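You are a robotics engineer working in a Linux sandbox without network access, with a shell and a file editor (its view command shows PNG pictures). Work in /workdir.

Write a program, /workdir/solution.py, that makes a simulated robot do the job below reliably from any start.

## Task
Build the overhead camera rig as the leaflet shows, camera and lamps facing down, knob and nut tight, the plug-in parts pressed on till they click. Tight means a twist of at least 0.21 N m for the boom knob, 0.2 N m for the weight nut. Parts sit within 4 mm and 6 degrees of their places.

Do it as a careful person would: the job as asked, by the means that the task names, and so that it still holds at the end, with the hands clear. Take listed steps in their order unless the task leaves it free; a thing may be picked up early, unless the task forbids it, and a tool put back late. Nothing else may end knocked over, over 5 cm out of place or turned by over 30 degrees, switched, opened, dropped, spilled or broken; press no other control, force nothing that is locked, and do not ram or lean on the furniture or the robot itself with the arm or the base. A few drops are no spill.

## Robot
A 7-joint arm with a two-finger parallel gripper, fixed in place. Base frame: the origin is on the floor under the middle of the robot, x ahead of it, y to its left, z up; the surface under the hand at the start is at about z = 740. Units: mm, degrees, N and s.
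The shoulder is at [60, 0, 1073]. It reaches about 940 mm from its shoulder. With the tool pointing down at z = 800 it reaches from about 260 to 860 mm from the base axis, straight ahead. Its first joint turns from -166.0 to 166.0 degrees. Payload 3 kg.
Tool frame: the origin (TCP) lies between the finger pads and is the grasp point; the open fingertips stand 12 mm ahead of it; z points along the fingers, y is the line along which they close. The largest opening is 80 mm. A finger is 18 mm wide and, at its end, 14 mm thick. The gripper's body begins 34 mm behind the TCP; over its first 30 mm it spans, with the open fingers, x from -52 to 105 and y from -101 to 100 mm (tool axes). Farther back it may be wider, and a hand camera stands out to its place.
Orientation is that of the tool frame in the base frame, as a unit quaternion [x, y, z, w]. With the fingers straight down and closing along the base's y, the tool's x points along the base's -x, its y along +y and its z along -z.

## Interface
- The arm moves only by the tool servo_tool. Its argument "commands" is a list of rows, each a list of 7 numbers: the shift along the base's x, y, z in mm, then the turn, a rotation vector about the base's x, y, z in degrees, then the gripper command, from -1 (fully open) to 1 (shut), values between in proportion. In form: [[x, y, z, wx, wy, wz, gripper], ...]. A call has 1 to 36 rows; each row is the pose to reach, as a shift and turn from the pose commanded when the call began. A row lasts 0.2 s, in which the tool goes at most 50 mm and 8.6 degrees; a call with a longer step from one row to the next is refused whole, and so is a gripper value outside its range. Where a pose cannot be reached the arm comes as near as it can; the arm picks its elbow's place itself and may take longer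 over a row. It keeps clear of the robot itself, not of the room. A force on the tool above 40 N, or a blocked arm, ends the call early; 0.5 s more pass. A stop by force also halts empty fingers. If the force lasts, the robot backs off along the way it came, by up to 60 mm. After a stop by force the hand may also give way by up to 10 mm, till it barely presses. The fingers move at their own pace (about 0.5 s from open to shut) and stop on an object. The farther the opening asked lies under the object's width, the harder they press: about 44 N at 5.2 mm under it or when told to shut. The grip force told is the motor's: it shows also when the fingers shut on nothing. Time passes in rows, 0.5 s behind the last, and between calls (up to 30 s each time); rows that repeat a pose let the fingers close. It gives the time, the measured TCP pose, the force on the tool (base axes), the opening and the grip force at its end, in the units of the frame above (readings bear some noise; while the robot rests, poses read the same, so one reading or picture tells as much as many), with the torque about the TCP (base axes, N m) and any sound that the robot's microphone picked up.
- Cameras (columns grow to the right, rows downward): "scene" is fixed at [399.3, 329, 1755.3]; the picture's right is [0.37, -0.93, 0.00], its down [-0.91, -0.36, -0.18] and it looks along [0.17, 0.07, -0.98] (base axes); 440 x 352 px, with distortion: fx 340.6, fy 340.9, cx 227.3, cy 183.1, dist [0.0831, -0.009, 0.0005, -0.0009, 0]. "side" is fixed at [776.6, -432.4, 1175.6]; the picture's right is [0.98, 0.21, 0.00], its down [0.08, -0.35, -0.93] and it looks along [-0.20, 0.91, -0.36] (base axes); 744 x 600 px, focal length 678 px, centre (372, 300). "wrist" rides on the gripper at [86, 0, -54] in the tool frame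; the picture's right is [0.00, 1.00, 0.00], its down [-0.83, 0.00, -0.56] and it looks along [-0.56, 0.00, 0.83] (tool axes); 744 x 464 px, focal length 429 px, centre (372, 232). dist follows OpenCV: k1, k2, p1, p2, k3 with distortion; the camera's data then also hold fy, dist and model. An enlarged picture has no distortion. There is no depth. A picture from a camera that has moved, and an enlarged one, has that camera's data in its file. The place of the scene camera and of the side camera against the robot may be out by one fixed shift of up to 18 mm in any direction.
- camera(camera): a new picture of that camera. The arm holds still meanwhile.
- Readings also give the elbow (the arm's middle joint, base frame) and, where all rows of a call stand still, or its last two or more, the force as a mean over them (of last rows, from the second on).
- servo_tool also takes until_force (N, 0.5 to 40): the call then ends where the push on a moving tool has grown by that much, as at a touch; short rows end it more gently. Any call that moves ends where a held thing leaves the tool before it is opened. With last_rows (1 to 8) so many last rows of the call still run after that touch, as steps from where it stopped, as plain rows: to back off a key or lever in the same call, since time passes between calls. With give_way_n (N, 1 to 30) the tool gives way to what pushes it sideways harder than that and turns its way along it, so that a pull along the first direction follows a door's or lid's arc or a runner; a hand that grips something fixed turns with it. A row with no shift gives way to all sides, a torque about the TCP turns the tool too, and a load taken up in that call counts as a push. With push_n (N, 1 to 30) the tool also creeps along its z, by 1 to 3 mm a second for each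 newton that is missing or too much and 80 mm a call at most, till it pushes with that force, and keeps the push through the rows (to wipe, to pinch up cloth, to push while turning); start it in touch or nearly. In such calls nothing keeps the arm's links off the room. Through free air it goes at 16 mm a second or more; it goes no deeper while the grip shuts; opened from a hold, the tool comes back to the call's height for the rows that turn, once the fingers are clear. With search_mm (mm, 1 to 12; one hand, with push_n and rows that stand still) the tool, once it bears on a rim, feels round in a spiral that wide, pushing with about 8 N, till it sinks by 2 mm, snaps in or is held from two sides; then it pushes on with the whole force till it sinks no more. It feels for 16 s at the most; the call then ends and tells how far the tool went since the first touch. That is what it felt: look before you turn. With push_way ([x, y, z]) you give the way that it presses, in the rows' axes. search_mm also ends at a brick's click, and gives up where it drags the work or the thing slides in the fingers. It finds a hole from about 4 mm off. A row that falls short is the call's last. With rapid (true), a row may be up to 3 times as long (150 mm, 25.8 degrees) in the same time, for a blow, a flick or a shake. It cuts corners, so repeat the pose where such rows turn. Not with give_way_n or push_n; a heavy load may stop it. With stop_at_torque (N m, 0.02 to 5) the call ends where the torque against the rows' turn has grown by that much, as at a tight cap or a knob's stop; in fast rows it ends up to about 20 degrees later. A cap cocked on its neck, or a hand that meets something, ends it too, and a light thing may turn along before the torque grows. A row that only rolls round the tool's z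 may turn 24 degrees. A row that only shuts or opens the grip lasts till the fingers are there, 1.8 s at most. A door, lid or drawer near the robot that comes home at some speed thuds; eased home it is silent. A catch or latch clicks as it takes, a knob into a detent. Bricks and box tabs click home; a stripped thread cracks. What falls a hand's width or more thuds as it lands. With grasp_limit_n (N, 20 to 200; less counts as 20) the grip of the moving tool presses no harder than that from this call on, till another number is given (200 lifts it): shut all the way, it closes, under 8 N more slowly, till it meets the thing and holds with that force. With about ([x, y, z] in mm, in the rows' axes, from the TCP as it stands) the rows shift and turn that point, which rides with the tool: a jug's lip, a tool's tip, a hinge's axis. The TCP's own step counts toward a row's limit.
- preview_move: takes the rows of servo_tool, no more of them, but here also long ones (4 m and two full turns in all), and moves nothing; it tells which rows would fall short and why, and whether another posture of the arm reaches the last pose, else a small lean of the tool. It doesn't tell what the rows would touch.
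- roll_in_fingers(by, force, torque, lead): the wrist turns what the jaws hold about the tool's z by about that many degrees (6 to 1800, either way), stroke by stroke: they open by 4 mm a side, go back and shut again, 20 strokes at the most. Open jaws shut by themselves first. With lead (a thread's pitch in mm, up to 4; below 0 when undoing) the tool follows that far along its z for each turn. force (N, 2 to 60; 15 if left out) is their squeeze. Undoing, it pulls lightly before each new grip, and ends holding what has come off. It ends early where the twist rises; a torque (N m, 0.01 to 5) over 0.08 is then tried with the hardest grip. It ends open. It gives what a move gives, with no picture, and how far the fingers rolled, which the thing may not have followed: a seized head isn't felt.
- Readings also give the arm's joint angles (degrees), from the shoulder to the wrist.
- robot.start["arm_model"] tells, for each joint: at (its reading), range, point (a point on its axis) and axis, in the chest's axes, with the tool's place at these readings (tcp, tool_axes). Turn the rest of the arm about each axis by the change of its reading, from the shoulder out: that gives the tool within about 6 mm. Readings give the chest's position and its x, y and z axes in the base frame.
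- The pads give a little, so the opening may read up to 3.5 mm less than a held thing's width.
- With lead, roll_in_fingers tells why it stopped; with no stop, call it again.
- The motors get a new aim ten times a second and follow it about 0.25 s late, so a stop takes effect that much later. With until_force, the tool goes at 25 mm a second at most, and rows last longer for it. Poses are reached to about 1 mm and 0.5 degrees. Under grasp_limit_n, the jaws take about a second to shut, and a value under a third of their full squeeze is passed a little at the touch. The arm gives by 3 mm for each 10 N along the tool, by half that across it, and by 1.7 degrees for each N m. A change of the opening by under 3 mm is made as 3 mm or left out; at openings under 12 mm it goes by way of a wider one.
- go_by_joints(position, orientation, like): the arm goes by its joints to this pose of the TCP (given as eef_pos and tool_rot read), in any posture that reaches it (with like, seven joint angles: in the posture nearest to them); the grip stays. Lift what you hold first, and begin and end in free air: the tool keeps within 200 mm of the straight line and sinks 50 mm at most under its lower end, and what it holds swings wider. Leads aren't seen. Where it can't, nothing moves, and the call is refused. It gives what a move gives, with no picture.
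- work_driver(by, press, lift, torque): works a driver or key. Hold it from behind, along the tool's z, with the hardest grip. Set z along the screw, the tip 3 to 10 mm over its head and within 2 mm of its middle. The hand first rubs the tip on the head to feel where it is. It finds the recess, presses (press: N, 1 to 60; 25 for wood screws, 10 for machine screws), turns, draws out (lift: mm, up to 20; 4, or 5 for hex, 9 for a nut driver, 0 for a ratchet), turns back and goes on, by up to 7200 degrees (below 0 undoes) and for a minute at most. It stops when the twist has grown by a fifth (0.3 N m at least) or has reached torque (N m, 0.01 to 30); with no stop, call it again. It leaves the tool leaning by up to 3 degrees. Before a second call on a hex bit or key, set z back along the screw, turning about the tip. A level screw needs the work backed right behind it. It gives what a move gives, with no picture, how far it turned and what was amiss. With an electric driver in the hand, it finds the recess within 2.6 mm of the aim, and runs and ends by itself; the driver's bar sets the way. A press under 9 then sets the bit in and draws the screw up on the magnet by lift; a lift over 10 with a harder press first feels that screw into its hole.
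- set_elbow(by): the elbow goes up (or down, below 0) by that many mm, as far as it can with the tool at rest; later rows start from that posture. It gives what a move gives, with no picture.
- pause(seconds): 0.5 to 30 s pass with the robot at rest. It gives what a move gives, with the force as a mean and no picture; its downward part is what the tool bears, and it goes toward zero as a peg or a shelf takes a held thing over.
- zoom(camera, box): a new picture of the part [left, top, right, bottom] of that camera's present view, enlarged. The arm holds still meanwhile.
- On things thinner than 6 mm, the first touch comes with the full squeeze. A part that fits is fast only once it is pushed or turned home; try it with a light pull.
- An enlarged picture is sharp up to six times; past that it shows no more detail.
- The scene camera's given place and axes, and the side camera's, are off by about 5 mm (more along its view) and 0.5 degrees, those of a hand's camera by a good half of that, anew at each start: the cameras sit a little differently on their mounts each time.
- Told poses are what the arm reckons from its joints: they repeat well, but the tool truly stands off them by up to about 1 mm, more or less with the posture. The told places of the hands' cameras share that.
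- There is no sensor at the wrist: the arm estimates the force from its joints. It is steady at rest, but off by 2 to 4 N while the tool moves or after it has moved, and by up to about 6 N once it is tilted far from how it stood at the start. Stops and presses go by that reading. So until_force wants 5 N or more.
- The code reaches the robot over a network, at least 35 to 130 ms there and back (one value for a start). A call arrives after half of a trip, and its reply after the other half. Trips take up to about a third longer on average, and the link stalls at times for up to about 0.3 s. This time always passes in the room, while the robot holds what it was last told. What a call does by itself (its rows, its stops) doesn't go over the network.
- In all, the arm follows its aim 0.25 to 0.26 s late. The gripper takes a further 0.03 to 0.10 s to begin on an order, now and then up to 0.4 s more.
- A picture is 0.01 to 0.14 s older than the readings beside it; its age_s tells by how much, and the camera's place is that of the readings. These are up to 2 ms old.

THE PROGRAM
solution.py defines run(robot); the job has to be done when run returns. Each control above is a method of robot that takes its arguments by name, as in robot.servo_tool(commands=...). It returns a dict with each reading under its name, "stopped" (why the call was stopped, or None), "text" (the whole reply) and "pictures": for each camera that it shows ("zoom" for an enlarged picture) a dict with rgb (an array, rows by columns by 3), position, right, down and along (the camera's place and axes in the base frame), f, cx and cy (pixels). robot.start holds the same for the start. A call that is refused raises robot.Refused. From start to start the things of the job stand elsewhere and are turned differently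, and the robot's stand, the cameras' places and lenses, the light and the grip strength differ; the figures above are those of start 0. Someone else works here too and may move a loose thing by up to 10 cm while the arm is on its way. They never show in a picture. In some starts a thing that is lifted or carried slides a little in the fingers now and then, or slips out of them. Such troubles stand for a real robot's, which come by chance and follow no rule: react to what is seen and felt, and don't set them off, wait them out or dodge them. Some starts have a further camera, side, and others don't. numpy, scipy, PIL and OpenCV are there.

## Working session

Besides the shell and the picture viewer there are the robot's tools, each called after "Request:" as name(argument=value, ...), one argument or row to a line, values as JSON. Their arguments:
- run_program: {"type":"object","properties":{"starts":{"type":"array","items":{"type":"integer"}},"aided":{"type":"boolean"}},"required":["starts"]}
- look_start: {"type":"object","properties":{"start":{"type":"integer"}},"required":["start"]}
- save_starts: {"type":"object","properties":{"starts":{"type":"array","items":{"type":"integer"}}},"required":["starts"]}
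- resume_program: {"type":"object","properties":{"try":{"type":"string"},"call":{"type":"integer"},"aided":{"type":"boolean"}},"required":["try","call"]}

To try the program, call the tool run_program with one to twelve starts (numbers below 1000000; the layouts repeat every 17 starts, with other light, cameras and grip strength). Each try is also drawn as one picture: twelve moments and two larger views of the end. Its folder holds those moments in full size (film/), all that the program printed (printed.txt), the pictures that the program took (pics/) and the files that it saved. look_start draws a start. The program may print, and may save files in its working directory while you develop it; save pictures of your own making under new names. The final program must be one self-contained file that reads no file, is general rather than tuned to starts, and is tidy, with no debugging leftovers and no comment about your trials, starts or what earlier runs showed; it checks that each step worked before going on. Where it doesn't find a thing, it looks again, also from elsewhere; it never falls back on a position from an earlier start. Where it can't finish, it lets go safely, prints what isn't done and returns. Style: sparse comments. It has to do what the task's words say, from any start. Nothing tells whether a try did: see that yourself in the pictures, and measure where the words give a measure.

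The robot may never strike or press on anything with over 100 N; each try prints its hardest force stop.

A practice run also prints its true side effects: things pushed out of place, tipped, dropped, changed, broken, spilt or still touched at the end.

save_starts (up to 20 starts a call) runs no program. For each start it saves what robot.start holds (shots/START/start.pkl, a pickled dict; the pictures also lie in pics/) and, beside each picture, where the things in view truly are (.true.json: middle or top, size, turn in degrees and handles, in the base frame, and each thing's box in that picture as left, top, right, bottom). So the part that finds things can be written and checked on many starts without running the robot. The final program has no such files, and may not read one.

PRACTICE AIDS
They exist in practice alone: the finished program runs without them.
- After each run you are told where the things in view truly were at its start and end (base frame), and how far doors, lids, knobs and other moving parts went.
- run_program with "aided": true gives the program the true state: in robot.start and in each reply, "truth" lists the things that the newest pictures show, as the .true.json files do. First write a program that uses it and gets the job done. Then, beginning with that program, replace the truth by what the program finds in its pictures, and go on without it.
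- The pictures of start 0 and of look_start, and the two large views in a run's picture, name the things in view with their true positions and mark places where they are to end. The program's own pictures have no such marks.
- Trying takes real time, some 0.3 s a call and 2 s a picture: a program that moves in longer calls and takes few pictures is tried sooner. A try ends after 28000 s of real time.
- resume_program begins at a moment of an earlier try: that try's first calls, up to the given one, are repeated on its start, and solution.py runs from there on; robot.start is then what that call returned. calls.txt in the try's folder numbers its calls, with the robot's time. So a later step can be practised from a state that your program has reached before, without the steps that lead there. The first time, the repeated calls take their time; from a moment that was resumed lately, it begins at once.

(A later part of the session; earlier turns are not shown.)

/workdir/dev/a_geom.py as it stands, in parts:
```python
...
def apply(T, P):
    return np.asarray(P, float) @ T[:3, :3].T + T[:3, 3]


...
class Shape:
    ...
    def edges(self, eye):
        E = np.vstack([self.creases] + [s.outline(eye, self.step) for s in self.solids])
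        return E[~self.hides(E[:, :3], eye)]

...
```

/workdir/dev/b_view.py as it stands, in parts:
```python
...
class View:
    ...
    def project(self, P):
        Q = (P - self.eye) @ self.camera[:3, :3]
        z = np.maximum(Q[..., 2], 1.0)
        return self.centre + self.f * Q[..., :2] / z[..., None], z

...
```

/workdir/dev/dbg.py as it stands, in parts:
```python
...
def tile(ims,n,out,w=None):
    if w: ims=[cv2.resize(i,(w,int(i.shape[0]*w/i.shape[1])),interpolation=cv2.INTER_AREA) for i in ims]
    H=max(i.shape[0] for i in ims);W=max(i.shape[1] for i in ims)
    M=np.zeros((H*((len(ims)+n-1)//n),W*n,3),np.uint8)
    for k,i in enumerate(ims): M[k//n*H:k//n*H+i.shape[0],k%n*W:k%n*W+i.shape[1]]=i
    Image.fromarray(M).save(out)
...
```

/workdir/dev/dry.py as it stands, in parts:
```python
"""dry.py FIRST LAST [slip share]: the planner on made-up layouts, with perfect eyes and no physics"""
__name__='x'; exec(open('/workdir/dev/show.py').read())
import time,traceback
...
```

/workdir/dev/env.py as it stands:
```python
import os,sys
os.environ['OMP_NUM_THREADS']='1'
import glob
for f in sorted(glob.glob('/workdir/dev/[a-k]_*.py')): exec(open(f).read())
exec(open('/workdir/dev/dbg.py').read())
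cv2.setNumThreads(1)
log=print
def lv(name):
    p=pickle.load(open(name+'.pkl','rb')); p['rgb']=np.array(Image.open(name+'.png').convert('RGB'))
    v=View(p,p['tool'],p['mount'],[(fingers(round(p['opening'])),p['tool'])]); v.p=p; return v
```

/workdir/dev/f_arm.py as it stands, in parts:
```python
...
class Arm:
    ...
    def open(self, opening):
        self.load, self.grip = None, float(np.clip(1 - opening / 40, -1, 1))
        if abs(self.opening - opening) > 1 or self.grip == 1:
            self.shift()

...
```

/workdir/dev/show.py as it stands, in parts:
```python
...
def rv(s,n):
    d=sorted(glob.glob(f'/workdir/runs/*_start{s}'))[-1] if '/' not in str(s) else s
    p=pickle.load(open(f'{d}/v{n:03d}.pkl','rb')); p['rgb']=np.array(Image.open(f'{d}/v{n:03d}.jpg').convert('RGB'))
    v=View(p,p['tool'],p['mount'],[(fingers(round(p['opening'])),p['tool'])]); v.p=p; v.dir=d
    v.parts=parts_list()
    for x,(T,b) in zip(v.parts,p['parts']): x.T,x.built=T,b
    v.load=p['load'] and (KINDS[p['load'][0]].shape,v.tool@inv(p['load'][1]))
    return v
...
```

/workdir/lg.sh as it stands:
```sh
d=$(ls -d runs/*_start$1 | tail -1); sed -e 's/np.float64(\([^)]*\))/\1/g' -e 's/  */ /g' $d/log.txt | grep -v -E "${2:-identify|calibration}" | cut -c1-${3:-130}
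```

Request:
run_program(
  starts=[109,110,112,119,120,121,122,123,125,130],
)

```text
start 109: the program ran to its end; ended at 1849 s after 1004 calls; force stops 0; side effects: none; picture: runs/026_start109/film.png
truly, at the start (base frame, mm): rig base middle [588.0, 286.0, 761.0], turned 51.0 degrees; boom arm middle [810.0, 354.0, 768.0], turned -47.0 degrees; counterweight middle [418.0, 192.0, 745.0], turned 39.0 degrees; counterweight middle [483.0, 384.0, 745.0], turned 114.0 degrees; counterweight middle [671.0, 472.0, 745.0], turned 4.0 degrees; small camera middle [845.0, 37.0, 761.0], turned -11.0 degrees; puck lamp middle [417.0, 558.0, 755.0], turned -48.0 degrees; puck lamp middle [394.0, 490.0, 755.0], turned -163.0 degrees; thick pole middle [583.0, 539.0, 753.0], turned -164.0 degrees; thin pole middle [474.0, 587.0, 796.0], turned -76.0 degrees; boom knob middle [926.0, 167.0, 749.0], turned 86.0 degrees; weight nut middle [324.0, 358.0, 748.0], turned -71.0 degrees; camera battery middle [800.0, 162.0, 749.0], turned -172.0 degrees; plug-in microphone middle [607.0, 111.0, 750.0], turned -90.0 degrees; foam windshield middle [647.0, 194.0, 755.0], turned -68.0 degrees
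truly, at the end (base frame, mm): rig base middle [587.0, 286.0, 761.0], turned 50.0 degrees; boom arm middle [614.0, 318.0, 953.0], turned 50.0 degrees; counterweight middle [542.0, 232.0, 954.0], turned -1.0 degrees; counterweight middle [542.0, 232.0, 944.0], turned -15.0 degrees; counterweight middle [542.0, 232.0, 964.0], turned 88.0 degrees; small camera middle [675.0, 389.0, 938.0], turned 50.0 degrees; puck lamp middle [721.0, 349.0, 938.0], turned -89.0 degrees; puck lamp middle [627.0, 429.0, 938.0], turned 131.0 degrees; thick pole middle [587.0, 286.0, 813.0], turned -40.0 degrees; thin pole middle [587.0, 286.0, 902.0], turned -40.0 degrees; boom knob middle [587.0, 286.0, 954.0], turned -146.0 degrees; weight nut middle [542.0, 232.0, 978.0], turned 146.0 degrees; camera battery middle [675.0, 389.0, 965.0], turned -130.0 degrees; plug-in microphone middle [627.0, 333.0, 963.0], turned -44.0 degrees; foam windshield middle [627.0, 333.0, 984.0], turned -121.0 degrees; leaflet middle [847.0, 589.0, 882.0], turned -46.0 degrees
CRASH                              ^^^^^^^^^
  File "solution.py", line 1226, in seat
    return self.parent.T @ pose(self.at)
           ~~~~~~~~~~~~~~^~~~~~~~~~~~~~~
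ValueError: matmul: Input operand 0 does not have enough dimensions (has 0, gufunc core with signature (n?,k),(k,m?)->(n?,m?) requires 1)

start 110: the program ran to its end; ended at 496 s after 268 calls; force stops 0; side effects: none; picture: runs/026_start110/film.png
truly, at the start (base frame, mm): rig base middle [292.0, -610.0, 761.0], turned -135.0 degrees; boom arm middle [297.0, -801.0, 768.0], turned -134.0 degrees; counterweight middle [415.0, -490.0, 745.0], turned -156.0 degrees; counterweight middle [503.0, -648.0, 745.0], turned -9.0 degrees; counterweight middle [250.0, -417.0, 745.0], turned -41.0 degrees; small camera middle [90.0, -652.0, 761.0], turned 148.0 degrees; puck lamp middle [531.0, -424.0, 755.0], turned 161.0 degrees; puck lamp middle [524.0, -556.0, 755.0], turned 19.0 degrees; thick pole middle [473.0, -703.0, 753.0], turned -152.0 degrees; thin pole middle [593.0, -469.0, 796.0], turned -105.0 degrees; boom knob middle [149.0, -715.0, 749.0], turned -127.0 degrees; weight nut middle [632.0, -576.0, 748.0], turned -29.0 degrees; camera battery middle [92.0, -780.0, 749.0], turned -145.0 degrees; plug-in microphone middle [219.0, -686.0, 750.0], turned -28.0 degrees; foam windshield middle [-9.0, -753.0, 755.0], turned 117.0 degrees
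truly, at the end (base frame, mm): rig base middle [292.0, -610.0, 761.0], turned -135.0 degrees; boom arm middle [-88.0, -602.0, 768.0], turned 30.0 degrees; counterweight middle [415.0, -490.0, 745.0], turned -156.0 degrees; counterweight middle [392.0, -361.0, 745.0], turned 81.0 degrees; counterweight middle [250.0, -417.0, 745.0], turned -41.0 degrees; small camera middle [90.0, -652.0, 761.0], turned 148.0 degrees; puck lamp middle [531.0, -424.0, 755.0], turned 161.0 degrees; puck lamp middle [524.0, -556.0, 755.0], turned 19.0 degrees; thick pole middle [33.0, -481.0, 792.0], turned -120.0 degrees; thin pole middle [593.0, -469.0, 796.0], turned -105.0 degrees; boom knob middle [149.0, -715.0, 749.0], turned -127.0 degrees; weight nut middle [632.0, -576.0, 748.0], turned -29.0 degrees; camera battery middle [92.0, -780.0, 749.0], turned -145.0 degrees; plug-in microphone middle [219.0, -686.0, 750.0], turned -28.0 degrees; foam windshield middle [-9.0, -753.0, 755.0], turned 117.0 degrees
Stopped: the thick pole is not to be seen.
Not done: thick pole, thin pole, boom, boom knob, counterweight, counterweight, counterweight, weight nut, camera, battery, lamp, lamp, microphone, windshield

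start 112: the program ran to its end; ended at 1793 s after 972 calls; force stops 0; side effects: none; picture: runs/026_start112/film.png
truly, at the start (base frame, mm): rig base middle [648.0, -225.0, 761.0], turned -93.0 degrees; boom arm middle [612.0, -396.0, 768.0], turned 178.0 degrees; counterweight middle [635.0, 36.0, 745.0], turned 35.0 degrees; counterweight middle [618.0, -48.0, 745.0], turned 162.0 degrees; counterweight middle [829.0, -366.0, 745.0], turned 8.0 degrees; small camera middle [533.0, -101.0, 761.0], turned -4.0 degrees; puck lamp middle [778.0, 65.0, 755.0], turned 2.0 degrees; puck lamp middle [790.0, -139.0, 755.0], turned -42.0 degrees; thick pole middle [719.0, -61.0, 753.0], turned 171.0 degrees; thin pole middle [833.0, -19.0, 796.0], turned -67.0 degrees; boom knob middle [700.0, -568.0, 749.0], turned 141.0 degrees; weight nut middle [540.0, -5.0, 748.0], turned 138.0 degrees; camera battery middle [517.0, -165.0, 749.0], turned 37.0 degrees; plug-in microphone middle [775.0, -442.0, 750.0], turned 46.0 degrees; foam windshield middle [567.0, -522.0, 755.0], turned -4.0 degrees
truly, at the end (base frame, mm): rig base middle [648.0, -224.0, 761.0], turned -91.0 degrees; boom arm middle [648.0, -266.0, 953.0], turned -91.0 degrees; counterweight middle [650.0, -155.0, 954.0], turned 124.0 degrees; counterweight middle [650.0, -155.0, 944.0], turned -132.0 degrees; counterweight middle [650.0, -155.0, 964.0], turned 30.0 degrees; small camera middle [646.0, -359.0, 938.0], turned 89.0 degrees; puck lamp middle [584.0, -359.0, 938.0], turned -127.0 degrees; puck lamp middle [708.0, -360.0, 938.0], turned 76.0 degrees; thick pole middle [648.0, -224.0, 813.0], turned -91.0 degrees; thin pole middle [648.0, -224.0, 902.0], turned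 179.0 degrees; boom knob middle [648.0, -224.0, 954.0], turned 65.0 degrees; weight nut middle [649.0, -154.0, 978.0], turned -22.0 degrees; camera battery middle [646.0, -359.0, 965.0], turned -92.0 degrees; plug-in microphone middle [647.0, -286.0, 963.0], turned -150.0 degrees; foam windshield middle [647.0, -286.0, 984.0], turned -90.0 degrees
The rig is built.

start 119: the program ran to its end; ended at 1717 s after 914 calls; force stops 0; side effects: none; picture: runs/026_start119/film.png
truly, at the start (base frame, mm): rig base middle [610.0, 363.0, 761.0], turned -45.0 degrees; boom arm middle [815.0, 332.0, 768.0], turned -47.0 degrees; counterweight middle [401.0, 604.0, 745.0], turned -43.0 degrees; counterweight middle [596.0, 619.0, 745.0], turned -94.0 degrees; counterweight middle [702.0, 201.0, 745.0], turned -93.0 degrees; small camera middle [683.0, 458.0, 761.0], turned 56.0 degrees; puck lamp middle [410.0, 464.0, 755.0], turned -26.0 degrees; puck lamp middle [442.0, 530.0, 755.0], turned -100.0 degrees; thick pole middle [555.0, 556.0, 753.0], turned 142.0 degrees; thin pole middle [516.0, 488.0, 796.0], turned -12.0 degrees; boom knob middle [803.0, 169.0, 749.0], turned 68.0 degrees; weight nut middle [399.0, 327.0, 748.0], turned -81.0 degrees; camera battery middle [493.0, 228.0, 749.0], turned -137.0 degrees; plug-in microphone middle [474.0, 290.0, 750.0], turned -137.0 degrees; foam windshield middle [612.0, 190.0, 755.0], turned -76.0 degrees
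truly, at the end (base frame, mm): rig base middle [610.0, 362.0, 761.0], turned -45.0 degrees; boom arm middle [640.0, 391.0, 953.0], turned 44.0 degrees; counterweight middle [560.0, 313.0, 964.0], turned 151.0 degrees; counterweight middle [559.0, 313.0, 954.0], turned -98.0 degrees; counterweight middle [560.0, 314.0, 944.0], turned 29.0 degrees; small camera middle [707.0, 455.0, 939.0], turned 44.0 degrees; puck lamp middle [410.0, 464.0, 755.0], turned -26.0 degrees; puck lamp middle [455.0, 513.0, 755.0], turned -130.0 degrees; thick pole middle [610.0, 362.0, 813.0], turned -45.0 degrees; thin pole middle [610.0, 362.0, 902.0], turned -45.0 degrees; boom knob middle [610.0, 362.0, 954.0], turned -84.0 degrees; weight nut middle [560.0, 313.0, 978.0], turned 83.0 degrees; camera battery middle [707.0, 455.0, 965.0], turned 44.0 degrees; plug-in microphone middle [474.0, 290.0, 750.0], turned -137.0 degrees; foam windshield middle [612.0, 190.0, 755.0], turned -76.0 degrees
Stopped: there is no free way for the arm.
Not done: battery, lamp, lamp, microphone, windshield

start 120: the program ran to its end; ended at 1890 s after 995 calls; force stops 0; side effects: none; picture: runs/026_start120/film.png
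truly, at the start (base frame, mm): rig base middle [646.0, 520.0, 761.0], turned 152.0 degrees; boom arm middle [822.0, 324.0, 768.0], turned -44.0 degrees; counterweight middle [432.0, 587.0, 745.0], turned -31.0 degrees; counterweight middle [448.0, 473.0, 745.0], turned -50.0 degrees; counterweight middle [374.0, 450.0, 745.0], turned -141.0 degrees; small camera middle [502.0, 247.0, 761.0], turned -83.0 degrees; puck lamp middle [382.0, 543.0, 755.0], turned -32.0 degrees; puck lamp middle [582.0, 647.0, 755.0], turned 13.0 degrees; thick pole middle [348.0, 351.0, 753.0], turned -34.0 degrees; thin pole middle [499.0, 565.0, 796.0], turned -51.0 degrees; boom knob middle [762.0, 174.0, 749.0], turned 107.0 degrees; weight nut middle [687.0, 184.0, 748.0], turned -127.0 degrees; camera battery middle [535.0, 333.0, 749.0], turned 133.0 degrees; plug-in microphone middle [659.0, 63.0, 750.0], turned -88.0 degrees; foam windshield middle [797.0, 131.0, 755.0], turned -125.0 degrees
truly, at the end (base frame, mm): rig base middle [673.0, 279.0, 761.0], turned 167.0 degrees; boom arm middle [632.0, 290.0, 953.0], turned 166.0 degrees; counterweight middle [740.0, 263.0, 964.0], turned 60.0 degrees; counterweight middle [741.0, 263.0, 944.0], turned 145.0 degrees; counterweight middle [741.0, 263.0, 954.0], turned 109.0 degrees; small camera middle [502.0, 247.0, 761.0], turned -83.0 degrees; puck lamp middle [382.0, 543.0, 755.0], turned -32.0 degrees; puck lamp middle [582.0, 647.0, 755.0], turned 13.0 degrees; thick pole middle [673.0, 279.0, 813.0], turned -13.0 degrees; thin pole middle [673.0, 279.0, 902.0], turned -13.0 degrees; boom knob middle [673.0, 279.0, 954.0], turned -11.0 degrees; weight nut middle [533.0, 105.0, 748.0], turned -142.0 degrees; camera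 battery middle [535.0, 333.0, 749.0], turned 133.0 degrees; plug-in microphone middle [659.0, 63.0, 750.0], turned -88.0 degrees; foam windshield middle [797.0, 131.0, 755.0], turned -125.0 degrees
Stopped: the weight nut does not get to its place.
Not done: weight nut, camera, battery, lamp, lamp, microphone, windshield

start 121: the program ran to its end; ended at 669 s after 394 calls; force stops 0; side effects: none; picture: runs/026_start121/film.png
truly, at the start (base frame, mm): rig base middle [638.0, -125.0, 761.0], turned -90.0 degrees; boom arm middle [758.0, -252.0, 768.0], turned -90.0 degrees; counterweight middle [622.0, -336.0, 745.0], turned 76.0 degrees; counterweight middle [702.0, -3.0, 745.0], turned 15.0 degrees; counterweight middle [783.0, 28.0, 745.0], turned -11.0 degrees; small camera middle [410.0, -385.0, 761.0], turned -18.0 degrees; puck lamp middle [605.0, -12.0, 755.0], turned 35.0 degrees; puck lamp middle [537.0, 163.0, 755.0], turned 64.0 degrees; thick pole middle [532.0, -73.0, 753.0], turned 83.0 degrees; thin pole middle [868.0, 105.0, 796.0], turned -92.0 degrees; boom knob middle [677.0, 109.0, 749.0], turned -116.0 degrees; weight nut middle [545.0, 57.0, 748.0], turned 34.0 degrees; camera battery middle [804.0, -82.0, 749.0], turned 123.0 degrees; plug-in microphone middle [561.0, -271.0, 750.0], turned 14.0 degrees; foam windshield middle [514.0, -409.0, 755.0], turned 153.0 degrees; corn cob round middle [596.0, -577.0, 759.0], turned -90.0 degrees
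truly, at the end (base frame, mm): rig base middle [659.0, -199.0, 761.0], turned -90.0 degrees; boom arm middle [616.0, -199.0, 952.0], turned 180.0 degrees; counterweight middle [622.0, -336.0, 745.0], turned 76.0 degrees; counterweight middle [702.0, -3.0, 745.0], turned 15.0 degrees; counterweight middle [783.0, 27.0, 745.0], turned -11.0 degrees; small camera middle [410.0, -385.0, 761.0], turned -18.0 degrees; puck lamp middle [605.0, -12.0, 755.0], turned 35.0 degrees; puck lamp middle [537.0, 163.0, 755.0], turned 64.0 degrees; thick pole middle [659.0, -199.0, 813.0], turned -90.0 degrees; thin pole middle [659.0, -199.0, 902.0], turned 180.0 degrees; boom knob middle [689.0, 18.0, 756.0], turned -88.0 degrees; weight nut middle [545.0, 57.0, 748.0], turned 34.0 degrees; camera battery middle [804.0, -82.0, 749.0], turned 123.0 degrees; plug-in microphone middle [561.0, -271.0, 750.0], turned 14.0 degrees; foam windshield middle [514.0, -409.0, 755.0], turned 153.0 degrees
Stopped: the boom knob is not to be seen.
Not done: boom knob, counterweight, counterweight, counterweight, weight nut, camera, battery, lamp, lamp, microphone, windshield

start 122: the program ran to its end; ended at 1767 s after 945 calls; force stops 0; side effects: none; picture: runs/026_start122/film.png
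truly, at the start (base frame, mm): rig base middle [626.0, -246.0, 761.0], turned -91.0 degrees; boom arm middle [769.0, -401.0, 768.0], turned -95.0 degrees; counterweight middle [603.0, -93.0, 745.0], turned 91.0 degrees; counterweight middle [735.0, -71.0, 745.0], turned 127.0 degrees; counterweight middle [571.0, 20.0, 745.0], turned -162.0 degrees; small camera middle [519.0, -104.0, 761.0], turned -7.0 degrees; puck lamp middle [622.0, 99.0, 755.0], turned 118.0 degrees; puck lamp middle [691.0, 48.0, 755.0], turned 97.0 degrees; thick pole middle [760.0, -161.0, 753.0], turned 177.0 degrees; thin pole middle [804.0, 0.0, 796.0], turned -124.0 degrees; boom knob middle [513.0, -483.0, 749.0], turned 175.0 degrees; weight nut middle [590.0, -37.0, 748.0], turned -160.0 degrees; camera battery middle [585.0, -389.0, 749.0], turned 13.0 degrees; plug-in microphone middle [453.0, -289.0, 750.0], turned -168.0 degrees; foam windshield middle [605.0, -532.0, 755.0], turned 61.0 degrees
truly, at the end (base frame, mm): rig base middle [625.0, -246.0, 761.0], turned -91.0 degrees; boom arm middle [583.0, -246.0, 953.0], turned 179.0 degrees; counterweight middle [695.0, -248.0, 944.0], turned 163.0 degrees; counterweight middle [695.0, -248.0, 954.0], turned 93.0 degrees; counterweight middle [696.0, -248.0, 964.0], turned -74.0 degrees; small camera middle [490.0, -243.0, 938.0], turned 179.0 degrees; puck lamp middle [491.0, -183.0, 938.0], turned -122.0 degrees; puck lamp middle [490.0, -306.0, 938.0], turned 65.0 degrees; thick pole middle [625.0, -246.0, 813.0], turned -91.0 degrees; thin pole middle [625.0, -246.0, 902.0], turned 89.0 degrees; boom knob middle [625.0, -246.0, 954.0], turned -160.0 degrees; weight nut middle [695.0, -248.0, 978.0], turned 49.0 degrees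; camera battery middle [490.0, -243.0, 965.0], turned 179.0 degrees; plug-in microphone middle [563.0, -245.0, 963.0], turned -33.0 degrees; foam windshield middle [563.0, -245.0, 984.0], turned 0.0 degrees
The rig is built.

start 123: the program ran to its end; ended at 2625 s after 1329 calls; force stops 0; side effects: none; picture: runs/026_start123/film.png
truly, at the start (base frame, mm): rig base middle [626.0, -127.0, 761.0], turned -91.0 degrees; boom arm middle [766.0, -260.0, 768.0], turned -91.0 degrees; counterweight middle [462.0, -72.0, 745.0], turned 123.0 degrees; counterweight middle [454.0, 23.0, 745.0], turned -17.0 degrees; counterweight middle [610.0, 7.0, 745.0], turned -135.0 degrees; small camera middle [670.0, -476.0, 761.0], turned 96.0 degrees; puck lamp middle [536.0, 62.0, 755.0], turned -100.0 degrees; puck lamp middle [699.0, 125.0, 755.0], turned -5.0 degrees; thick pole middle [414.0, 126.0, 753.0], turned -44.0 degrees; thin pole middle [619.0, 130.0, 796.0], turned -63.0 degrees; boom knob middle [493.0, -142.0, 749.0], turned 93.0 degrees; weight nut middle [777.0, -49.0, 748.0], turned -4.0 degrees; camera battery middle [589.0, -246.0, 749.0], turned 80.0 degrees; plug-in microphone middle [559.0, -392.0, 750.0], turned 135.0 degrees; foam windshield middle [834.0, -425.0, 755.0], turned -26.0 degrees; corn cob round middle [596.0, -577.0, 759.0], turned -90.0 degrees
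truly, at the end (base frame, mm): rig base middle [633.0, -127.0, 761.0], turned -98.0 degrees; boom arm middle [591.0, -121.0, 953.0], turned 171.0 degrees; counterweight middle [702.0, -138.0, 954.0], turned 69.0 degrees; counterweight middle [702.0, -138.0, 964.0], turned -95.0 degrees; counterweight middle [702.0, -138.0, 944.0], turned 6.0 degrees; small camera middle [500.0, -107.0, 939.0], turned -9.0 degrees; puck lamp middle [490.0, -168.0, 938.0], turned 41.0 degrees; puck lamp middle [646.0, 106.0, 759.0], turned -135.0 degrees; thick pole middle [633.0, -127.0, 813.0], turned -8.0 degrees; thin pole middle [633.0, -127.0, 902.0], turned -98.0 degrees; boom knob middle [633.0, -127.0, 954.0], turned -17.0 degrees; weight nut middle [702.0, -138.0, 978.0], turned 115.0 degrees; camera battery middle [500.0, -107.0, 965.0], turned 171.0 degrees; plug-in microphone middle [572.0, -118.0, 963.0], turned -99.0 degrees; foam windshield middle [572.0, -118.0, 984.0], turned 133.0 degrees
Stopped: the hand can't get at the lamp.
Not done: lamp

start 125: the program ran to its end; ended at 1738 s after 957 calls; force stops 0; side effects: none; picture: runs/026_start125/film.png
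truly, at the start (base frame, mm): rig base middle [638.0, -175.0, 761.0], turned -90.0 degrees; boom arm middle [776.0, -327.0, 768.0], turned -89.0 degrees; counterweight middle [762.0, 12.0, 745.0], turned -77.0 degrees; counterweight middle [464.0, 142.0, 745.0], turned -161.0 degrees; counterweight middle [687.0, 67.0, 745.0], turned -158.0 degrees; small camera middle [656.0, -13.0, 761.0], turned -43.0 degrees; puck lamp middle [470.0, -17.0, 755.0], turned -12.0 degrees; puck lamp middle [582.0, 42.0, 755.0], turned 4.0 degrees; thick pole middle [400.0, -126.0, 753.0], turned -4.0 degrees; thin pole middle [745.0, 102.0, 796.0], turned -78.0 degrees; boom knob middle [634.0, -463.0, 749.0], turned 46.0 degrees; weight nut middle [539.0, -120.0, 748.0], turned 143.0 degrees; camera battery middle [454.0, -258.0, 749.0], turned -169.0 degrees; plug-in microphone middle [537.0, -392.0, 750.0], turned 128.0 degrees; foam windshield middle [649.0, -553.0, 755.0], turned 5.0 degrees
truly, at the end (base frame, mm): rig base middle [638.0, -175.0, 761.0], turned -90.0 degrees; boom arm middle [680.0, -175.0, 953.0], turned 0.0 degrees; counterweight middle [568.0, -175.0, 944.0], turned -152.0 degrees; counterweight middle [567.0, -175.0, 964.0], turned -100.0 degrees; counterweight middle [567.0, -174.0, 954.0], turned -101.0 degrees; small camera middle [656.0, -13.0, 761.0], turned -43.0 degrees; puck lamp middle [470.0, -17.0, 755.0], turned -12.0 degrees; puck lamp middle [582.0, 42.0, 755.0], turned 4.0 degrees; thick pole middle [638.0, -175.0, 813.0], turned -90.0 degrees; thin pole middle [638.0, -175.0, 902.0], turned 180.0 degrees; boom knob middle [638.0, -175.0, 954.0], turned -179.0 degrees; weight nut middle [437.0, -466.0, 748.0], turned 8.0 degrees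; camera battery middle [454.0, -258.0, 749.0], turned -169.0 degrees; plug-in microphone middle [537.0, -392.0, 750.0], turned 128.0 degrees; foam windshield middle [649.0, -553.0, 755.0], turned 5.0 degrees
Stopped: the weight nut does not get to its place.
Not done: weight nut, camera, battery, lamp, lamp, microphone, windshield

start 130: the program ran to its end; ended at 1819 s after 958 calls; force stops 0; side effects: none; picture: runs/026_start130/film.png
truly, at the start (base frame, mm): rig base middle [608.0, -197.0, 761.0], turned -87.0 degrees; boom arm middle [758.0, -302.0, 768.0], turned -90.0 degrees; counterweight middle [477.0, -319.0, 745.0], turned 139.0 degrees; counterweight middle [556.0, -38.0, 745.0], turned -2.0 degrees; counterweight middle [469.0, -147.0, 745.0], turned -127.0 degrees; small camera middle [697.0, -33.0, 761.0], turned 178.0 degrees; puck lamp middle [789.0, 32.0, 755.0], turned -71.0 degrees; puck lamp middle [404.0, -58.0, 755.0], turned 105.0 degrees; thick pole middle [632.0, 49.0, 753.0], turned 145.0 degrees; thin pole middle [760.0, 138.0, 796.0], turned -125.0 degrees; boom knob middle [609.0, -366.0, 749.0], turned 52.0 degrees; weight nut middle [675.0, 156.0, 748.0], turned -27.0 degrees; camera battery middle [684.0, -534.0, 749.0], turned -13.0 degrees; plug-in microphone middle [620.0, -474.0, 750.0], turned -87.0 degrees; foam windshield middle [568.0, -483.0, 755.0], turned -95.0 degrees
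truly, at the end (base frame, mm): rig base middle [607.0, -196.0, 761.0], turned -88.0 degrees; boom arm middle [649.0, -195.0, 953.0], turned 2.0 degrees; counterweight middle [538.0, -199.0, 964.0], turned 99.0 degrees; counterweight middle [537.0, -198.0, 954.0], turned -134.0 degrees; counterweight middle [537.0, -199.0, 944.0], turned 48.0 degrees; small camera middle [743.0, -191.0, 938.0], turned 2.0 degrees; puck lamp middle [744.0, -253.0, 938.0], turned -144.0 degrees; puck lamp middle [740.0, -129.0, 938.0], turned -103.0 degrees; thick pole middle [607.0, -196.0, 813.0], turned -88.0 degrees; thin pole middle [607.0, -196.0, 902.0], turned -88.0 degrees; boom knob middle [608.0, -196.0, 954.0], turned 179.0 degrees; weight nut middle [537.0, -198.0, 978.0], turned -156.0 degrees; camera battery middle [743.0, -191.0, 965.0], turned 3.0 degrees; plug-in microphone middle [669.0, -194.0, 963.0], turned -77.0 degrees; foam windshield middle [669.0, -194.0, 984.0], turned -79.0 degrees; leaflet middle [949.0, -114.0, 882.0], turned -91.0 degrees
CRASH                              ^^^^^^^^^
  File "solution.py", line 1226, in seat
    return self.parent.T @ pose(self.at)
           ~~~~~~~~~~~~~~^~~~~~~~~~~~~~~
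ValueError: matmul: Input operand 0 does not have enough dimensions (has 0, gufunc core with signature (n?,k),(k,m?)->(n?,m?) requires 1)
```

```bash
cd /workdir; cat /tmp/d1.txt /tmp/d2.txt | awk '{n++; if($8!="ok")print} END{print n" dry runs"}' | cut -c1-140; for s in 109 130; do sh lg.sh $s 'identify|gauge|calibration' 110 | tail -32 | grep -v "^ \|^Trace\|^Value\|track\|aim" | tail -9; sh lg.sh $s | grep "File" | tail -6 | awk '{printf "%s ", $NF}'; echo; done
```

```text
26 136s slip0 aside0 shove0 trouble3 noway0 FAIL the hand can't get at the battery
32 177s slip0 aside0 shove0 trouble3 noway0 FAIL the hand can't get at the microphone
75 162s slip0 aside0 shove0 trouble3 noway0 FAIL the hand can't get at the battery
70 dry runs
1824|188 judge microphone 0.88 0.26 [0.1 0.2 1. ] 0.4 True
1831|191 judge microphone 0.88 0.37 [ 0.4 -0.2 1.7] 0.2 True
1849|194 judge microphone 0.89 0.29 [0.3 0.3 1. ] 0.5 True
1849|194 Traceback (most recent call last):

1849|194 END cpu 124
run work review judge seat_in seat 
1794|185 judge microphone 0.87 0.27 [0.2 0.2 0.8] 0.6 True
1801|188 judge microphone 0.85 0.37 [ 0.1 -0.3 1.6] 0.4 True
1819|191 judge microphone 0.83 0.3 [ 0.2 -0.1 0.9] 0.6 True
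1819|191 Traceback (most recent call last):

1819|191 END cpu 116
run work review judge seat_in seat 
```

```bash
cd /workdir && echo 110; sh lg.sh 110 'gauge|calibration|track|aim' 120 | sed -n '/shove/,$p' | grep -v "examine\|grip" | head -16; echo 119;  sh lg.sh 119 'gauge|calibration|track|aim' 110 | tail -32 | awk '{k=$2 $3 $4 $5} n[k]++<2'; echo 120; sh lg.sh 120 'gauge|calibration|track|aim|grip|press' 110 | sed -n '/weight nut/,$p' | sed -n '/fetch weight nut/,$p' | head -14
```

```text
110
134|14 shove thick pole [-36.5 26.3 0. ] 35 [ 507.7 -716.5 777.3]
170|16 identify thick pole [0.75, 0.14]
170|16 shove thick pole [-11.4 43.5 0. ] 35 [ 460.5 -707.1 777.3]
206|18 identify thick pole [0.73, 0.14, 0.12]
206|18 aside thick pole [ 33. -481. 740.3] 1 [3.5, 5.7]
258|22 press 5 [1.1 1.2 7.3] [-0. 0.4 0.2] 
262|23 aside boom [-123.4 -622. 740.3] 1 [5.8, 2.3]
315|27 press 5 [-0.7 1.6 7.2] [-0.4 -1. 0.5] 
319|28 fetch thick pole [(0.0, 0), (0.0, 0)] [ 0. 0. 74.5]
324|29 TROUBLE the thick pole is not where it was [ 34. -480. 875.] 40.7 0.1
337|32 identify thick pole []
356|37 identify thick pole [0.19, 0.18, 0.17, 0.17, 0.16]
369|40 identify thick pole [0.19, 0.18, 0.18, 0.17, 0.16]
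384|43 identify thick pole [0.19, 0.18, 0.18, 0.17, 0.16]
391|46 judge thick pole 0.12 0.1 [ 2. -3.5 1.8] 4.8 False
406|49 judge thick pole 0.11 0.05 [ 1. -4.9 2.2] 2.3 False
119
1517|161 aside battery [564.7 65.8 752.3] 0 [8.5, 3.3]
1533|162 examine battery 0.87 0.72 [ 87. 128. 79. 58. 14.] [ 18.9 180. ]
1533|162 fetch battery [(0.8, 15), (2.2, 15)] [ 0. 0. 21.3]
1542|163 examine battery 0.75 0.85 [91. 82. 56. 28. 24.] [0.4 0.2]
1549|164 examine battery 0.72 0.92 [193. 175. 117. 49. 34.] [0.3 0.2]
1558|164 grip battery 24 22.9 36.8 [-0.8 -0.1 1.2]
1589|169 press 8 [-0.4 1.7 9.3] [-0.3 0.1 1.5] 
1603|169 press 31 [ 3.1 2.4 32.5] [ 0.6 1.3 -0.5] 
1614|172 judge battery 0.79 0.96 [-0.4 -0.8 1.3] 0.8 False
1614|172 TROUBLE there is no free way for the arm [ 661. 478. 1043.] 31.9 0.0
1618|175 judge battery 0.78 0.96 [-0.6 -0.6 1.4] 1.3 False
1618|175 TROUBLE there is no free way for the arm [ 626. 514. 1051.] 31.9 0.1
1622|178 judge battery 0.79 0.95 [-0.6 -0.6 0.9] 1.3 False
1626|181 judge battery 0.75 0.96 [ 0.5 -1.2 2.7] 1.1 False
1630|184 judge battery 0.57 0.96 [-0.8 -0.2 1. ] 3.3 False
1634|187 judge battery 0.7 0.95 [-0.6 0.4 3. ] 2.4 False
1638|190 judge battery 0.59 0.95 [-0.1 1. 5.2] 3.2 False
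1638|190 fetch battery [(0.5, 12), (1.9, 15)] [ 0. 0. 21.3]
1649|191 examine battery 0.7 0.63 [75.] [3.3 2.9]
1655|192 examine battery 0.65 0.76 [140.] [1. 1.2]
1663|192 grip battery 24 22.9 37.1 [-0.9 0.3 -0.9]
1683|197 press 8 [2.1 2.2 8.1] [0.1 1. 0.3] 
1695|197 press 31 [ 0. 1.3 27.2] [ 0.8 1.4 -4.1] 
1706|200 judge battery 0.61 0.88 [-0.6 -0.4 0.7] 1.1 False
1710|203 judge battery 0.64 0.89 [-0.7 -0.7 1. ] 1.5 False
1717|204 END cpu 140
120
1000|106 fetch weight nut [(0.0, 0), (0.0, 0)] [ 0. 0. 20.5]
1005|107 examine weight nut 0.73 0.89 [56.] [0.5 0. ]
1012|108 examine weight nut 0.71 0.92 [110.] [0.4 0. ]
1025|110 reply None thud
1026|110 TROUBLE TEST DROP weight nut [537. 107. 901.] 0.0 24.8
1045|113 identify weight nut [0.67, 0.45, 0.4]
1045|113 aside weight nut [533.2 112.9 754.2] 0 [0.5, 0.5]
1055|114 examine weight nut 0.57 0.81 [36. 20. 22. 26.] [0.2 0.6]
1062|115 examine weight nut 0.58 0.83 [75. 26. 29. 68.] [0.2 0.6]
1094|118 examine weight nut 0.58 0.86 [32. 19. 22. 28.] [3. 3.6]
1094|118 aside weight nut [536.4 103.7 744.2] 1 [4.6, 3.5]
1106|119 examine weight nut 0.59 0.66 [29. 12. 12. 26.] [2. 7.6]
1106|119 aside weight nut [536.4 103.7 744.2] 1 [4.7, 3.5]
1109|120 examine weight nut 0.58 0.65 [39. 14. 16. 34.] [ 15.5 170.7]
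```

```bash
cd /workdir && sh lg.sh 121 'gauge|calibration|track|aim|grip|press' 110 | tail -9;  sh lg.sh 123 'gauge|calibration|track|aim|grip|press' 110 | tail -12 | awk '{k=$2 $3 $4 $5} n[k]++<2'; python3 dev/show.py 3 640 110:29,31 119:164r,172r 120:115r,118r
```

```text
551|81 judge boom knob 0.31 0.0 [-2.2 -1.7 -1.9] 3.5 False
566|84 judge boom knob 0.27 0.0 [-1.8 0.1 0.1] 3.1 False
581|87 identify boom knob [0.55, 0.5, 0.43]
601|92 identify boom knob [0.49, 0.46, 0.4]
618|95 identify boom knob [0.48, 0.45, 0.39]
635|98 identify boom knob [0.47, 0.43, 0.39]
647|101 judge boom knob 0.29 0.0 [-1.9 -1.5 -2.4] 3.6 False
662|104 judge boom knob 0.25 0.0 [-1.8 0.5 0.8] 2.1 False
668|105 END cpu 102
2524|282 judge windshield 0.74 0.93 [-0.2 -0. 0.2] 0.6 True
2539|285 identify lamp [0.39, 0.37, 0.33, 0.24, 0.2]
2539|285 fetch lamp [(0.0, 0), (1.3, 0)] [ 0. 0. 28.3]
2551|286 examine lamp 0.35 0.68 [ 9. 8. -9. 21.] [ 27.1 142.7]
2551|286 fetch lamp [(4.9, 45), (6.0, 45)] [ 3. 0. 31.2]
2564|287 examine lamp 0.27 0.85 [-5. -1. -4. 1.] [ 30.7 154.1]
2564|287 TROUBLE the lamp is not where it was [607. 148. 805.] 53.9 0.0
2587|290 identify lamp [0.4, 0.4, 0.36, 0.29, 0.25]
2587|290 TROUBLE the hand can't get at the lamp [629. 16. 962.] 53.9 0.0
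2587|290 TROUBLE the hand can't get at the lamp [629. 16. 962.] 53.9 0.0
2624|291 END cpu 335
```

View /tmp/m.png

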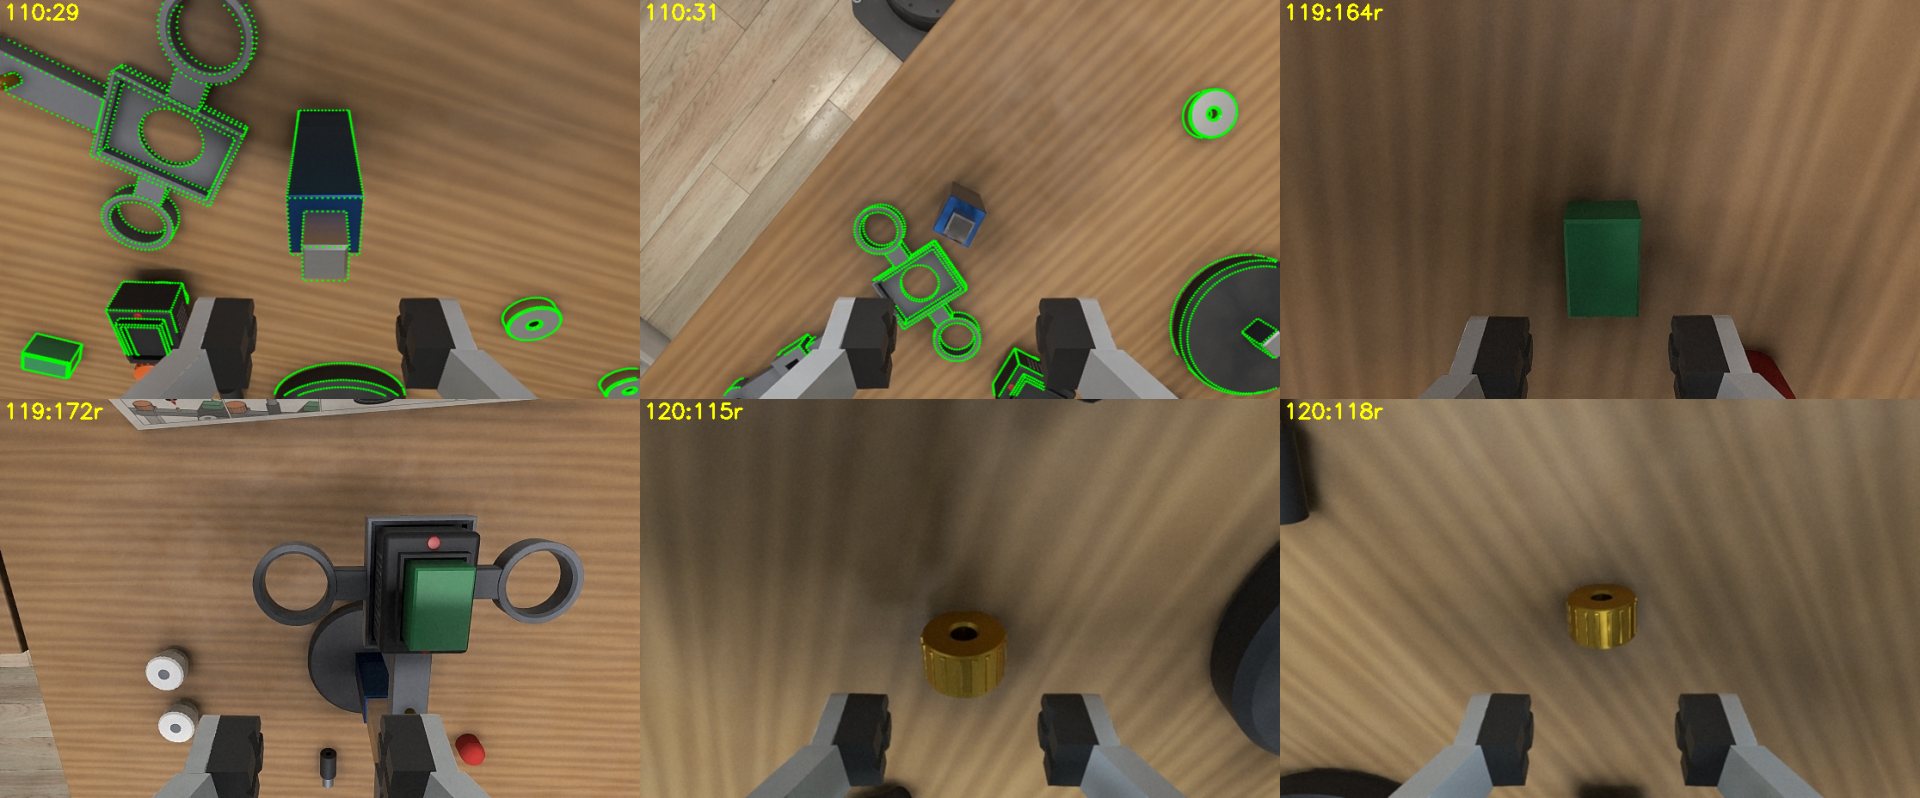

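```bash
cd /workdir && cat dev/g_find.py
```

```text
def match(kind, T, layers):
    """How well the paints agree with a part at a pose."""
    shape = kind.shape
    P, N = apply(T, shape.skin[:, :3]), shape.skin[:, 3:] @ T[:3, :3].T
    telling = shape.paints.astype(bool) & (N[:, 2] > np.where(shape.paints == "steel", 0.6, -0.5))
    P, N, paint = P[telling], N[telling], [PAINTS.index(p) for p in shape.paints[telling]]
    hits, seen = 0, 0.03 * len(P)
    for view, free in layers:
        u, v = np.round(view.project(P)[0]).astype(int).clip(0, np.array(free.shape[::-1]) - 1).T
        weight = np.sum(N * unit(view.eye - P), axis=1).clip(0) * free[v, u]
        hits, seen = hits + weight @ view.paints[paint, v, u], seen + weight.sum()
    return hits / seen


def uncovered(views, items):
    """Each view with the pixels that are not hidden by or given to these things."""
    layers = []
    for view in views:
        free = 1 - view.cover([*view.blinds, *items]).astype(np.float32)
        free[[0, -1]] = free[:, [0, -1]] = 0
        layers.append((view, free))
    return layers


def seeds(kind, rest, layers, centre, count):
    """Spots (x, y, yaw in radians) where the part's paint shows in a patch of its outline."""
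    shape, cell, size = kind.shape, 3.0, 400
    shown = shape.skin[:, 3:] @ rest[2, :3] > (0.6 if kind.paint == "steel" else -0.5)
    P = apply(rest, shape.skin[shown & (shape.paints == kind.paint), :3])
    corner = np.r_[centre[:2] - cell * size / 2, P[:, 2].mean()]
    plane = corner, cell * X, cell * Y, (size, size)
    hits = sum(v.flatten(v.paints[PAINTS.index(kind.paint)] * free, *plane) for v, free in layers)
    share = hits / (0.2 + sum(v.flatten(free, *plane) for v, free in layers))
    half, scores = int(shape.radius / cell) + 8, []
    oblong = kind.symmetry == 1 or abs(rest[2, 2]) < 0.7
    yaws = np.radians(np.arange(0, 360, 3 if kind.symmetry == 1 else 15) if oblong else [0])
    for yaw in yaws:
        patch = np.zeros((2 * half + 1,) * 2, np.float32)
        i, j = np.round((P @ spins(Z, yaw).T)[:, :2] / cell).astype(int).T + half
        patch[j, i] = 1
        patch = cv2.morphologyEx(patch, cv2.MORPH_CLOSE, np.ones((3, 3)))
        ring = cv2.dilate(patch, np.ones((11, 11))) - cv2.dilate(patch, np.ones((3, 3)))
        scores.append(cv2.filter2D(share, -1, patch / patch.sum() - 0.8 * ring / ring.sum()))
    peak, best = np.max(scores, axis=0), np.argmax(scores, axis=0)
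    j, i = np.nonzero((peak >= cv2.dilate(peak, np.ones((11, 11)))) & (peak > 0.08))
    return np.c_[corner[:2] + cell * np.c_[i, j], yaws[best[j, i]]][np.argsort(-peak[j, i])[:count]]


def placed(rest, spot):
    return pose((spot[0], spot[1], 0), spins(Z, spot[2])) @ rest


def polish(kind, T, views, others, sigmas, swings=(0,)):
    """The best fit of a resting part, tried from several turns about the upright."""
    tries = []
    for swing in swings:
        start = nudged(T, np.array([0, 0, 0, 0, 0, swing]), apply(T, kind.core))
        D, score = fit([(kind.shape, start)], views, (5, 5, 0.2, 0.05, 0.05, 8), others, sigmas)
        tries.append((score, D @ start))
    return max(tries, key=lambda t: t[0])


def swings(kind, T):
    if kind.symmetry == 1:
        return (0,)
    if abs(T[2, 2]) < 0.7:
        return (0, 180, 12, -12, 192, 168) if kind.shape.size[2] > 45 else range(0, 360, 20)
    return range(0, 360 // kind.symmetry, 15) if kind.symmetry else (0,)


def on_ground(kind, T, layers, ground):
    """The share of a paint in a ring round a part."""
    middle = apply(T, kind.shape.middle)
    reach = np.linalg.norm((apply(T, kind.shape.corners) - middle)[:, :2], axis=1).max() + 9
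    P = middle * (1, 1, 0) + reach * Rod.spokes(spread(1, 0.025)) + Z * apply(T, kind.shape.corners)[:, 2].min()
    hits, seen = 0, 1
    for view, free in layers:
        u, v = np.round(view.project(P)[0]).astype(int).clip(0, np.array(free.shape[::-1]) - 1).T
        weight = free[v, u] * (1 - view.cover([(kind.shape, T)]))[v, u]
        hits, seen = hits + weight @ view.paints[PAINTS.index(ground), v, u], seen + weight.sum()
    return hits / seen


def sight(kind, rests, views, others, centre, count=4, ground="wood"):
    """Possible poses of a part in the views, each after a mark for how well edges and paints agree."""
    layers, found = uncovered(views, others), []
    for rest in rests:
        starts = (placed(rest, spot) for spot in seeds(kind, rest, layers, centre, 30))
        likely = (T for T in starts if match(kind, T, layers) > 0.25 and on_ground(kind, T, layers, ground) > 0.3)
        for start in itertools.islice(likely, count):
            edge, T = polish(kind, start, views, others, (4, 2, 1), swings(kind, start))
            found.append((edge * np.sqrt(match(kind, T, layers)), T))
    return found


def evidence(kind, T, views, others):
    """How many more of a part's edge points are borne out by the views than not."""
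    offset, clear = sightings([(kind.shape, T)], views, 2, others)[2:]
    return np.sum((clear * np.exp(-0.5 * (offset / 0.6) ** 2)).max(axis=1, initial=0) - 0.35)


def nearest_alike(kind, T, like):
    """Among the poses that look the same as T, the one turned least from another."""
    M = T[:3, :3].T @ like[:3, :3]
    angle, step = np.degrees(np.arctan2(M[1, 0] - M[0, 1], M[0, 0] + M[1, 1])), 360 / (kind.symmetry or 3600)
    return T @ pose(R=turn(Z, step * round(angle / step)))
```

```bash
cd /workdir && sh lg.sh 125 'gauge|calibration|track|aim|grip|press' 110 | sed -n '/DROP weight nut/,$p' | head -12; sh lg.sh 119 'gauge|calibration|track|aim|grip|press' 110 | sed -n '/DROP battery/,$p' | head -9; sh lg.sh 123 'gauge|calibration|track|aim|grip|press' 110 | grep -A7 "DROP lamp" | head -12; sh lg.sh 121 | grep -A2 "DROP boom knob"; cat > dev/crop.py <<'E'
"""crop.py ncols size start:view[:x,y,z|:partindex] ... : enlarged crops round a point, with overlay unless view ends in r"""
__name__='x'; exec(open('/workdir/dev/show.py').read())
def crop(v,p,items,size,label,span=45):
    c,d=v.project(np.array([p],float))[0][0],np.linalg.norm(v.eye-p); k=size/(2*span*v.f/d)
    im=cv2.warpAffine(v.rgb,np.array([[k,0,size/2-k*c[0]],[0,k,size/2-k*c[1]]]),(size,size),flags=cv2.INTER_CUBIC)
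    for it in items:
        for x,y in ((v.project(v.edges(*it,[])[0])[0]-c)*k+size/2).astype(int):
            if 0<=x<size and 0<=y<size: im[y:y+2,x:x+2]=(0,255,0)
    cv2.putText(im,label,(4,16),0,0.5,(255,255,0),1); return im
if len(sys.argv)>3:
    ims=[]
    for a in sys.argv[3:]:
        s,ns,w=a.split(':')
        for n in ns.split(','):
            v=rv(s,int(n.strip('r'))); part=None if ',' in w else v.parts[int(w)]
            p=apply(part.T,part.kind.shape.middle) if part else np.array(w.split(','),float)
            ims.append(crop(v,p,[part.item] if part and 'r' not in n else [],int(sys.argv[2]),f'{s}:{n}'))
    tile(ims,int(sys.argv[1]),'/tmp/m.png',int(sys.argv[2]))
E
python3 dev/crop.py 5 300 120:114,115,119,120:8 121:85r,86r:689,18,756 123:286r,287r,288r,289r:646,106,759
```

```text
834|92 TROUBLE TEST DROP weight nut [ 472. -371. 864.] 0.0 26.2
849|95 identify weight nut [0.83, 0.83, 0.48]
849|95 aside weight nut [ 416.8 -426.3 756. ] -1 [0.5, 0.5]
859|96 examine weight nut 0.18 0.0 [-22. -18. -21. -16.] [ 7.2 91.7]
859|96 TROUBLE the weight nut is not where it was [ 472. -374. 818.] 42.0 0.0
872|99 identify weight nut [0.77, 0.76, 0.46]
872|99 fetch weight nut [(0.0, 0), (1.1, 0)] [ 0. 0. 20.5]
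881|100 examine weight nut 0.8 0.88 [52. 47. 55. 26.] [ 15.9 180. ]
881|100 aside weight nut [ 436.8 -466.3 756. ] -1 [0.5, 0.5]
889|101 examine weight nut 0.8 0.88 [67. 48. 57. 25.] [0.2 0. ]
895|102 examine weight nut 0.8 0.91 [131. 100. 117. 41.] [0.2 0. ]
927|105 examine weight nut 0.77 0.86 [69. 56. 64. 26.] [1.2 0. ]
1455|152 TROUBLE TEST DROP battery [491. 224. 980.] 0.0 28.1
1470|155 identify battery [0.8, 0.74, 0.45, 0.31]
1470|155 aside battery [604.3 45.5 752.3] 0 [4.8, 6.9]
1481|156 examine battery 0.81 0.81 [90. 81. 82. 17. 13.] [1.8 0. ]
1488|157 examine battery 0.76 0.84 [161. 154. 146. 55. 11.] [0.5 0.5]
1499|158 reply stopped in row 5: the held thing left the tool; the commanded pose is now the measured one None
1499|158 TROUBLE the battery slipped out of the fingers [532. 178. 786.] 0.0 27.8
1517|161 identify battery [0.81, 0.75, 0.42, 0.34]
1517|161 aside battery [564.7 65.8 752.3] 0 [8.5, 3.3]
1804|184 TROUBLE TEST DROP lamp [633. 39. 907.] 0.0 23.4
1819|187 identify lamp [0.75, 0.51, 0.43, 0.34, 0.28]
1819|187 aside lamp [640.3 108.6 766.8] 0 [4.4, 2.8]
1831|188 examine lamp 0.76 0.89 [94. 11. 86. 4.] [0.4 0. ]
1838|189 examine lamp 0.74 0.94 [161. 4. 147. -4.] [0.1 0. ]
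1891|194 identify lamp [0.38, 0.35, 0.31, 0.3, 0.18]
1891|194 fetch lamp [(3.3, 45), (5.6, 45)] [ 3. 0. 31.2]
1898|195 examine lamp 0.25 0.78 [-1. -8. -2. -7.] [ 40.4 175.9]
471|64 TROUBLE TEST DROP boom knob [692. -16. 882.] 0.0 23.8
485|67 track 0.84 [0.3 0.9]
506|72 track 0.66 [0.4 1.1]
```

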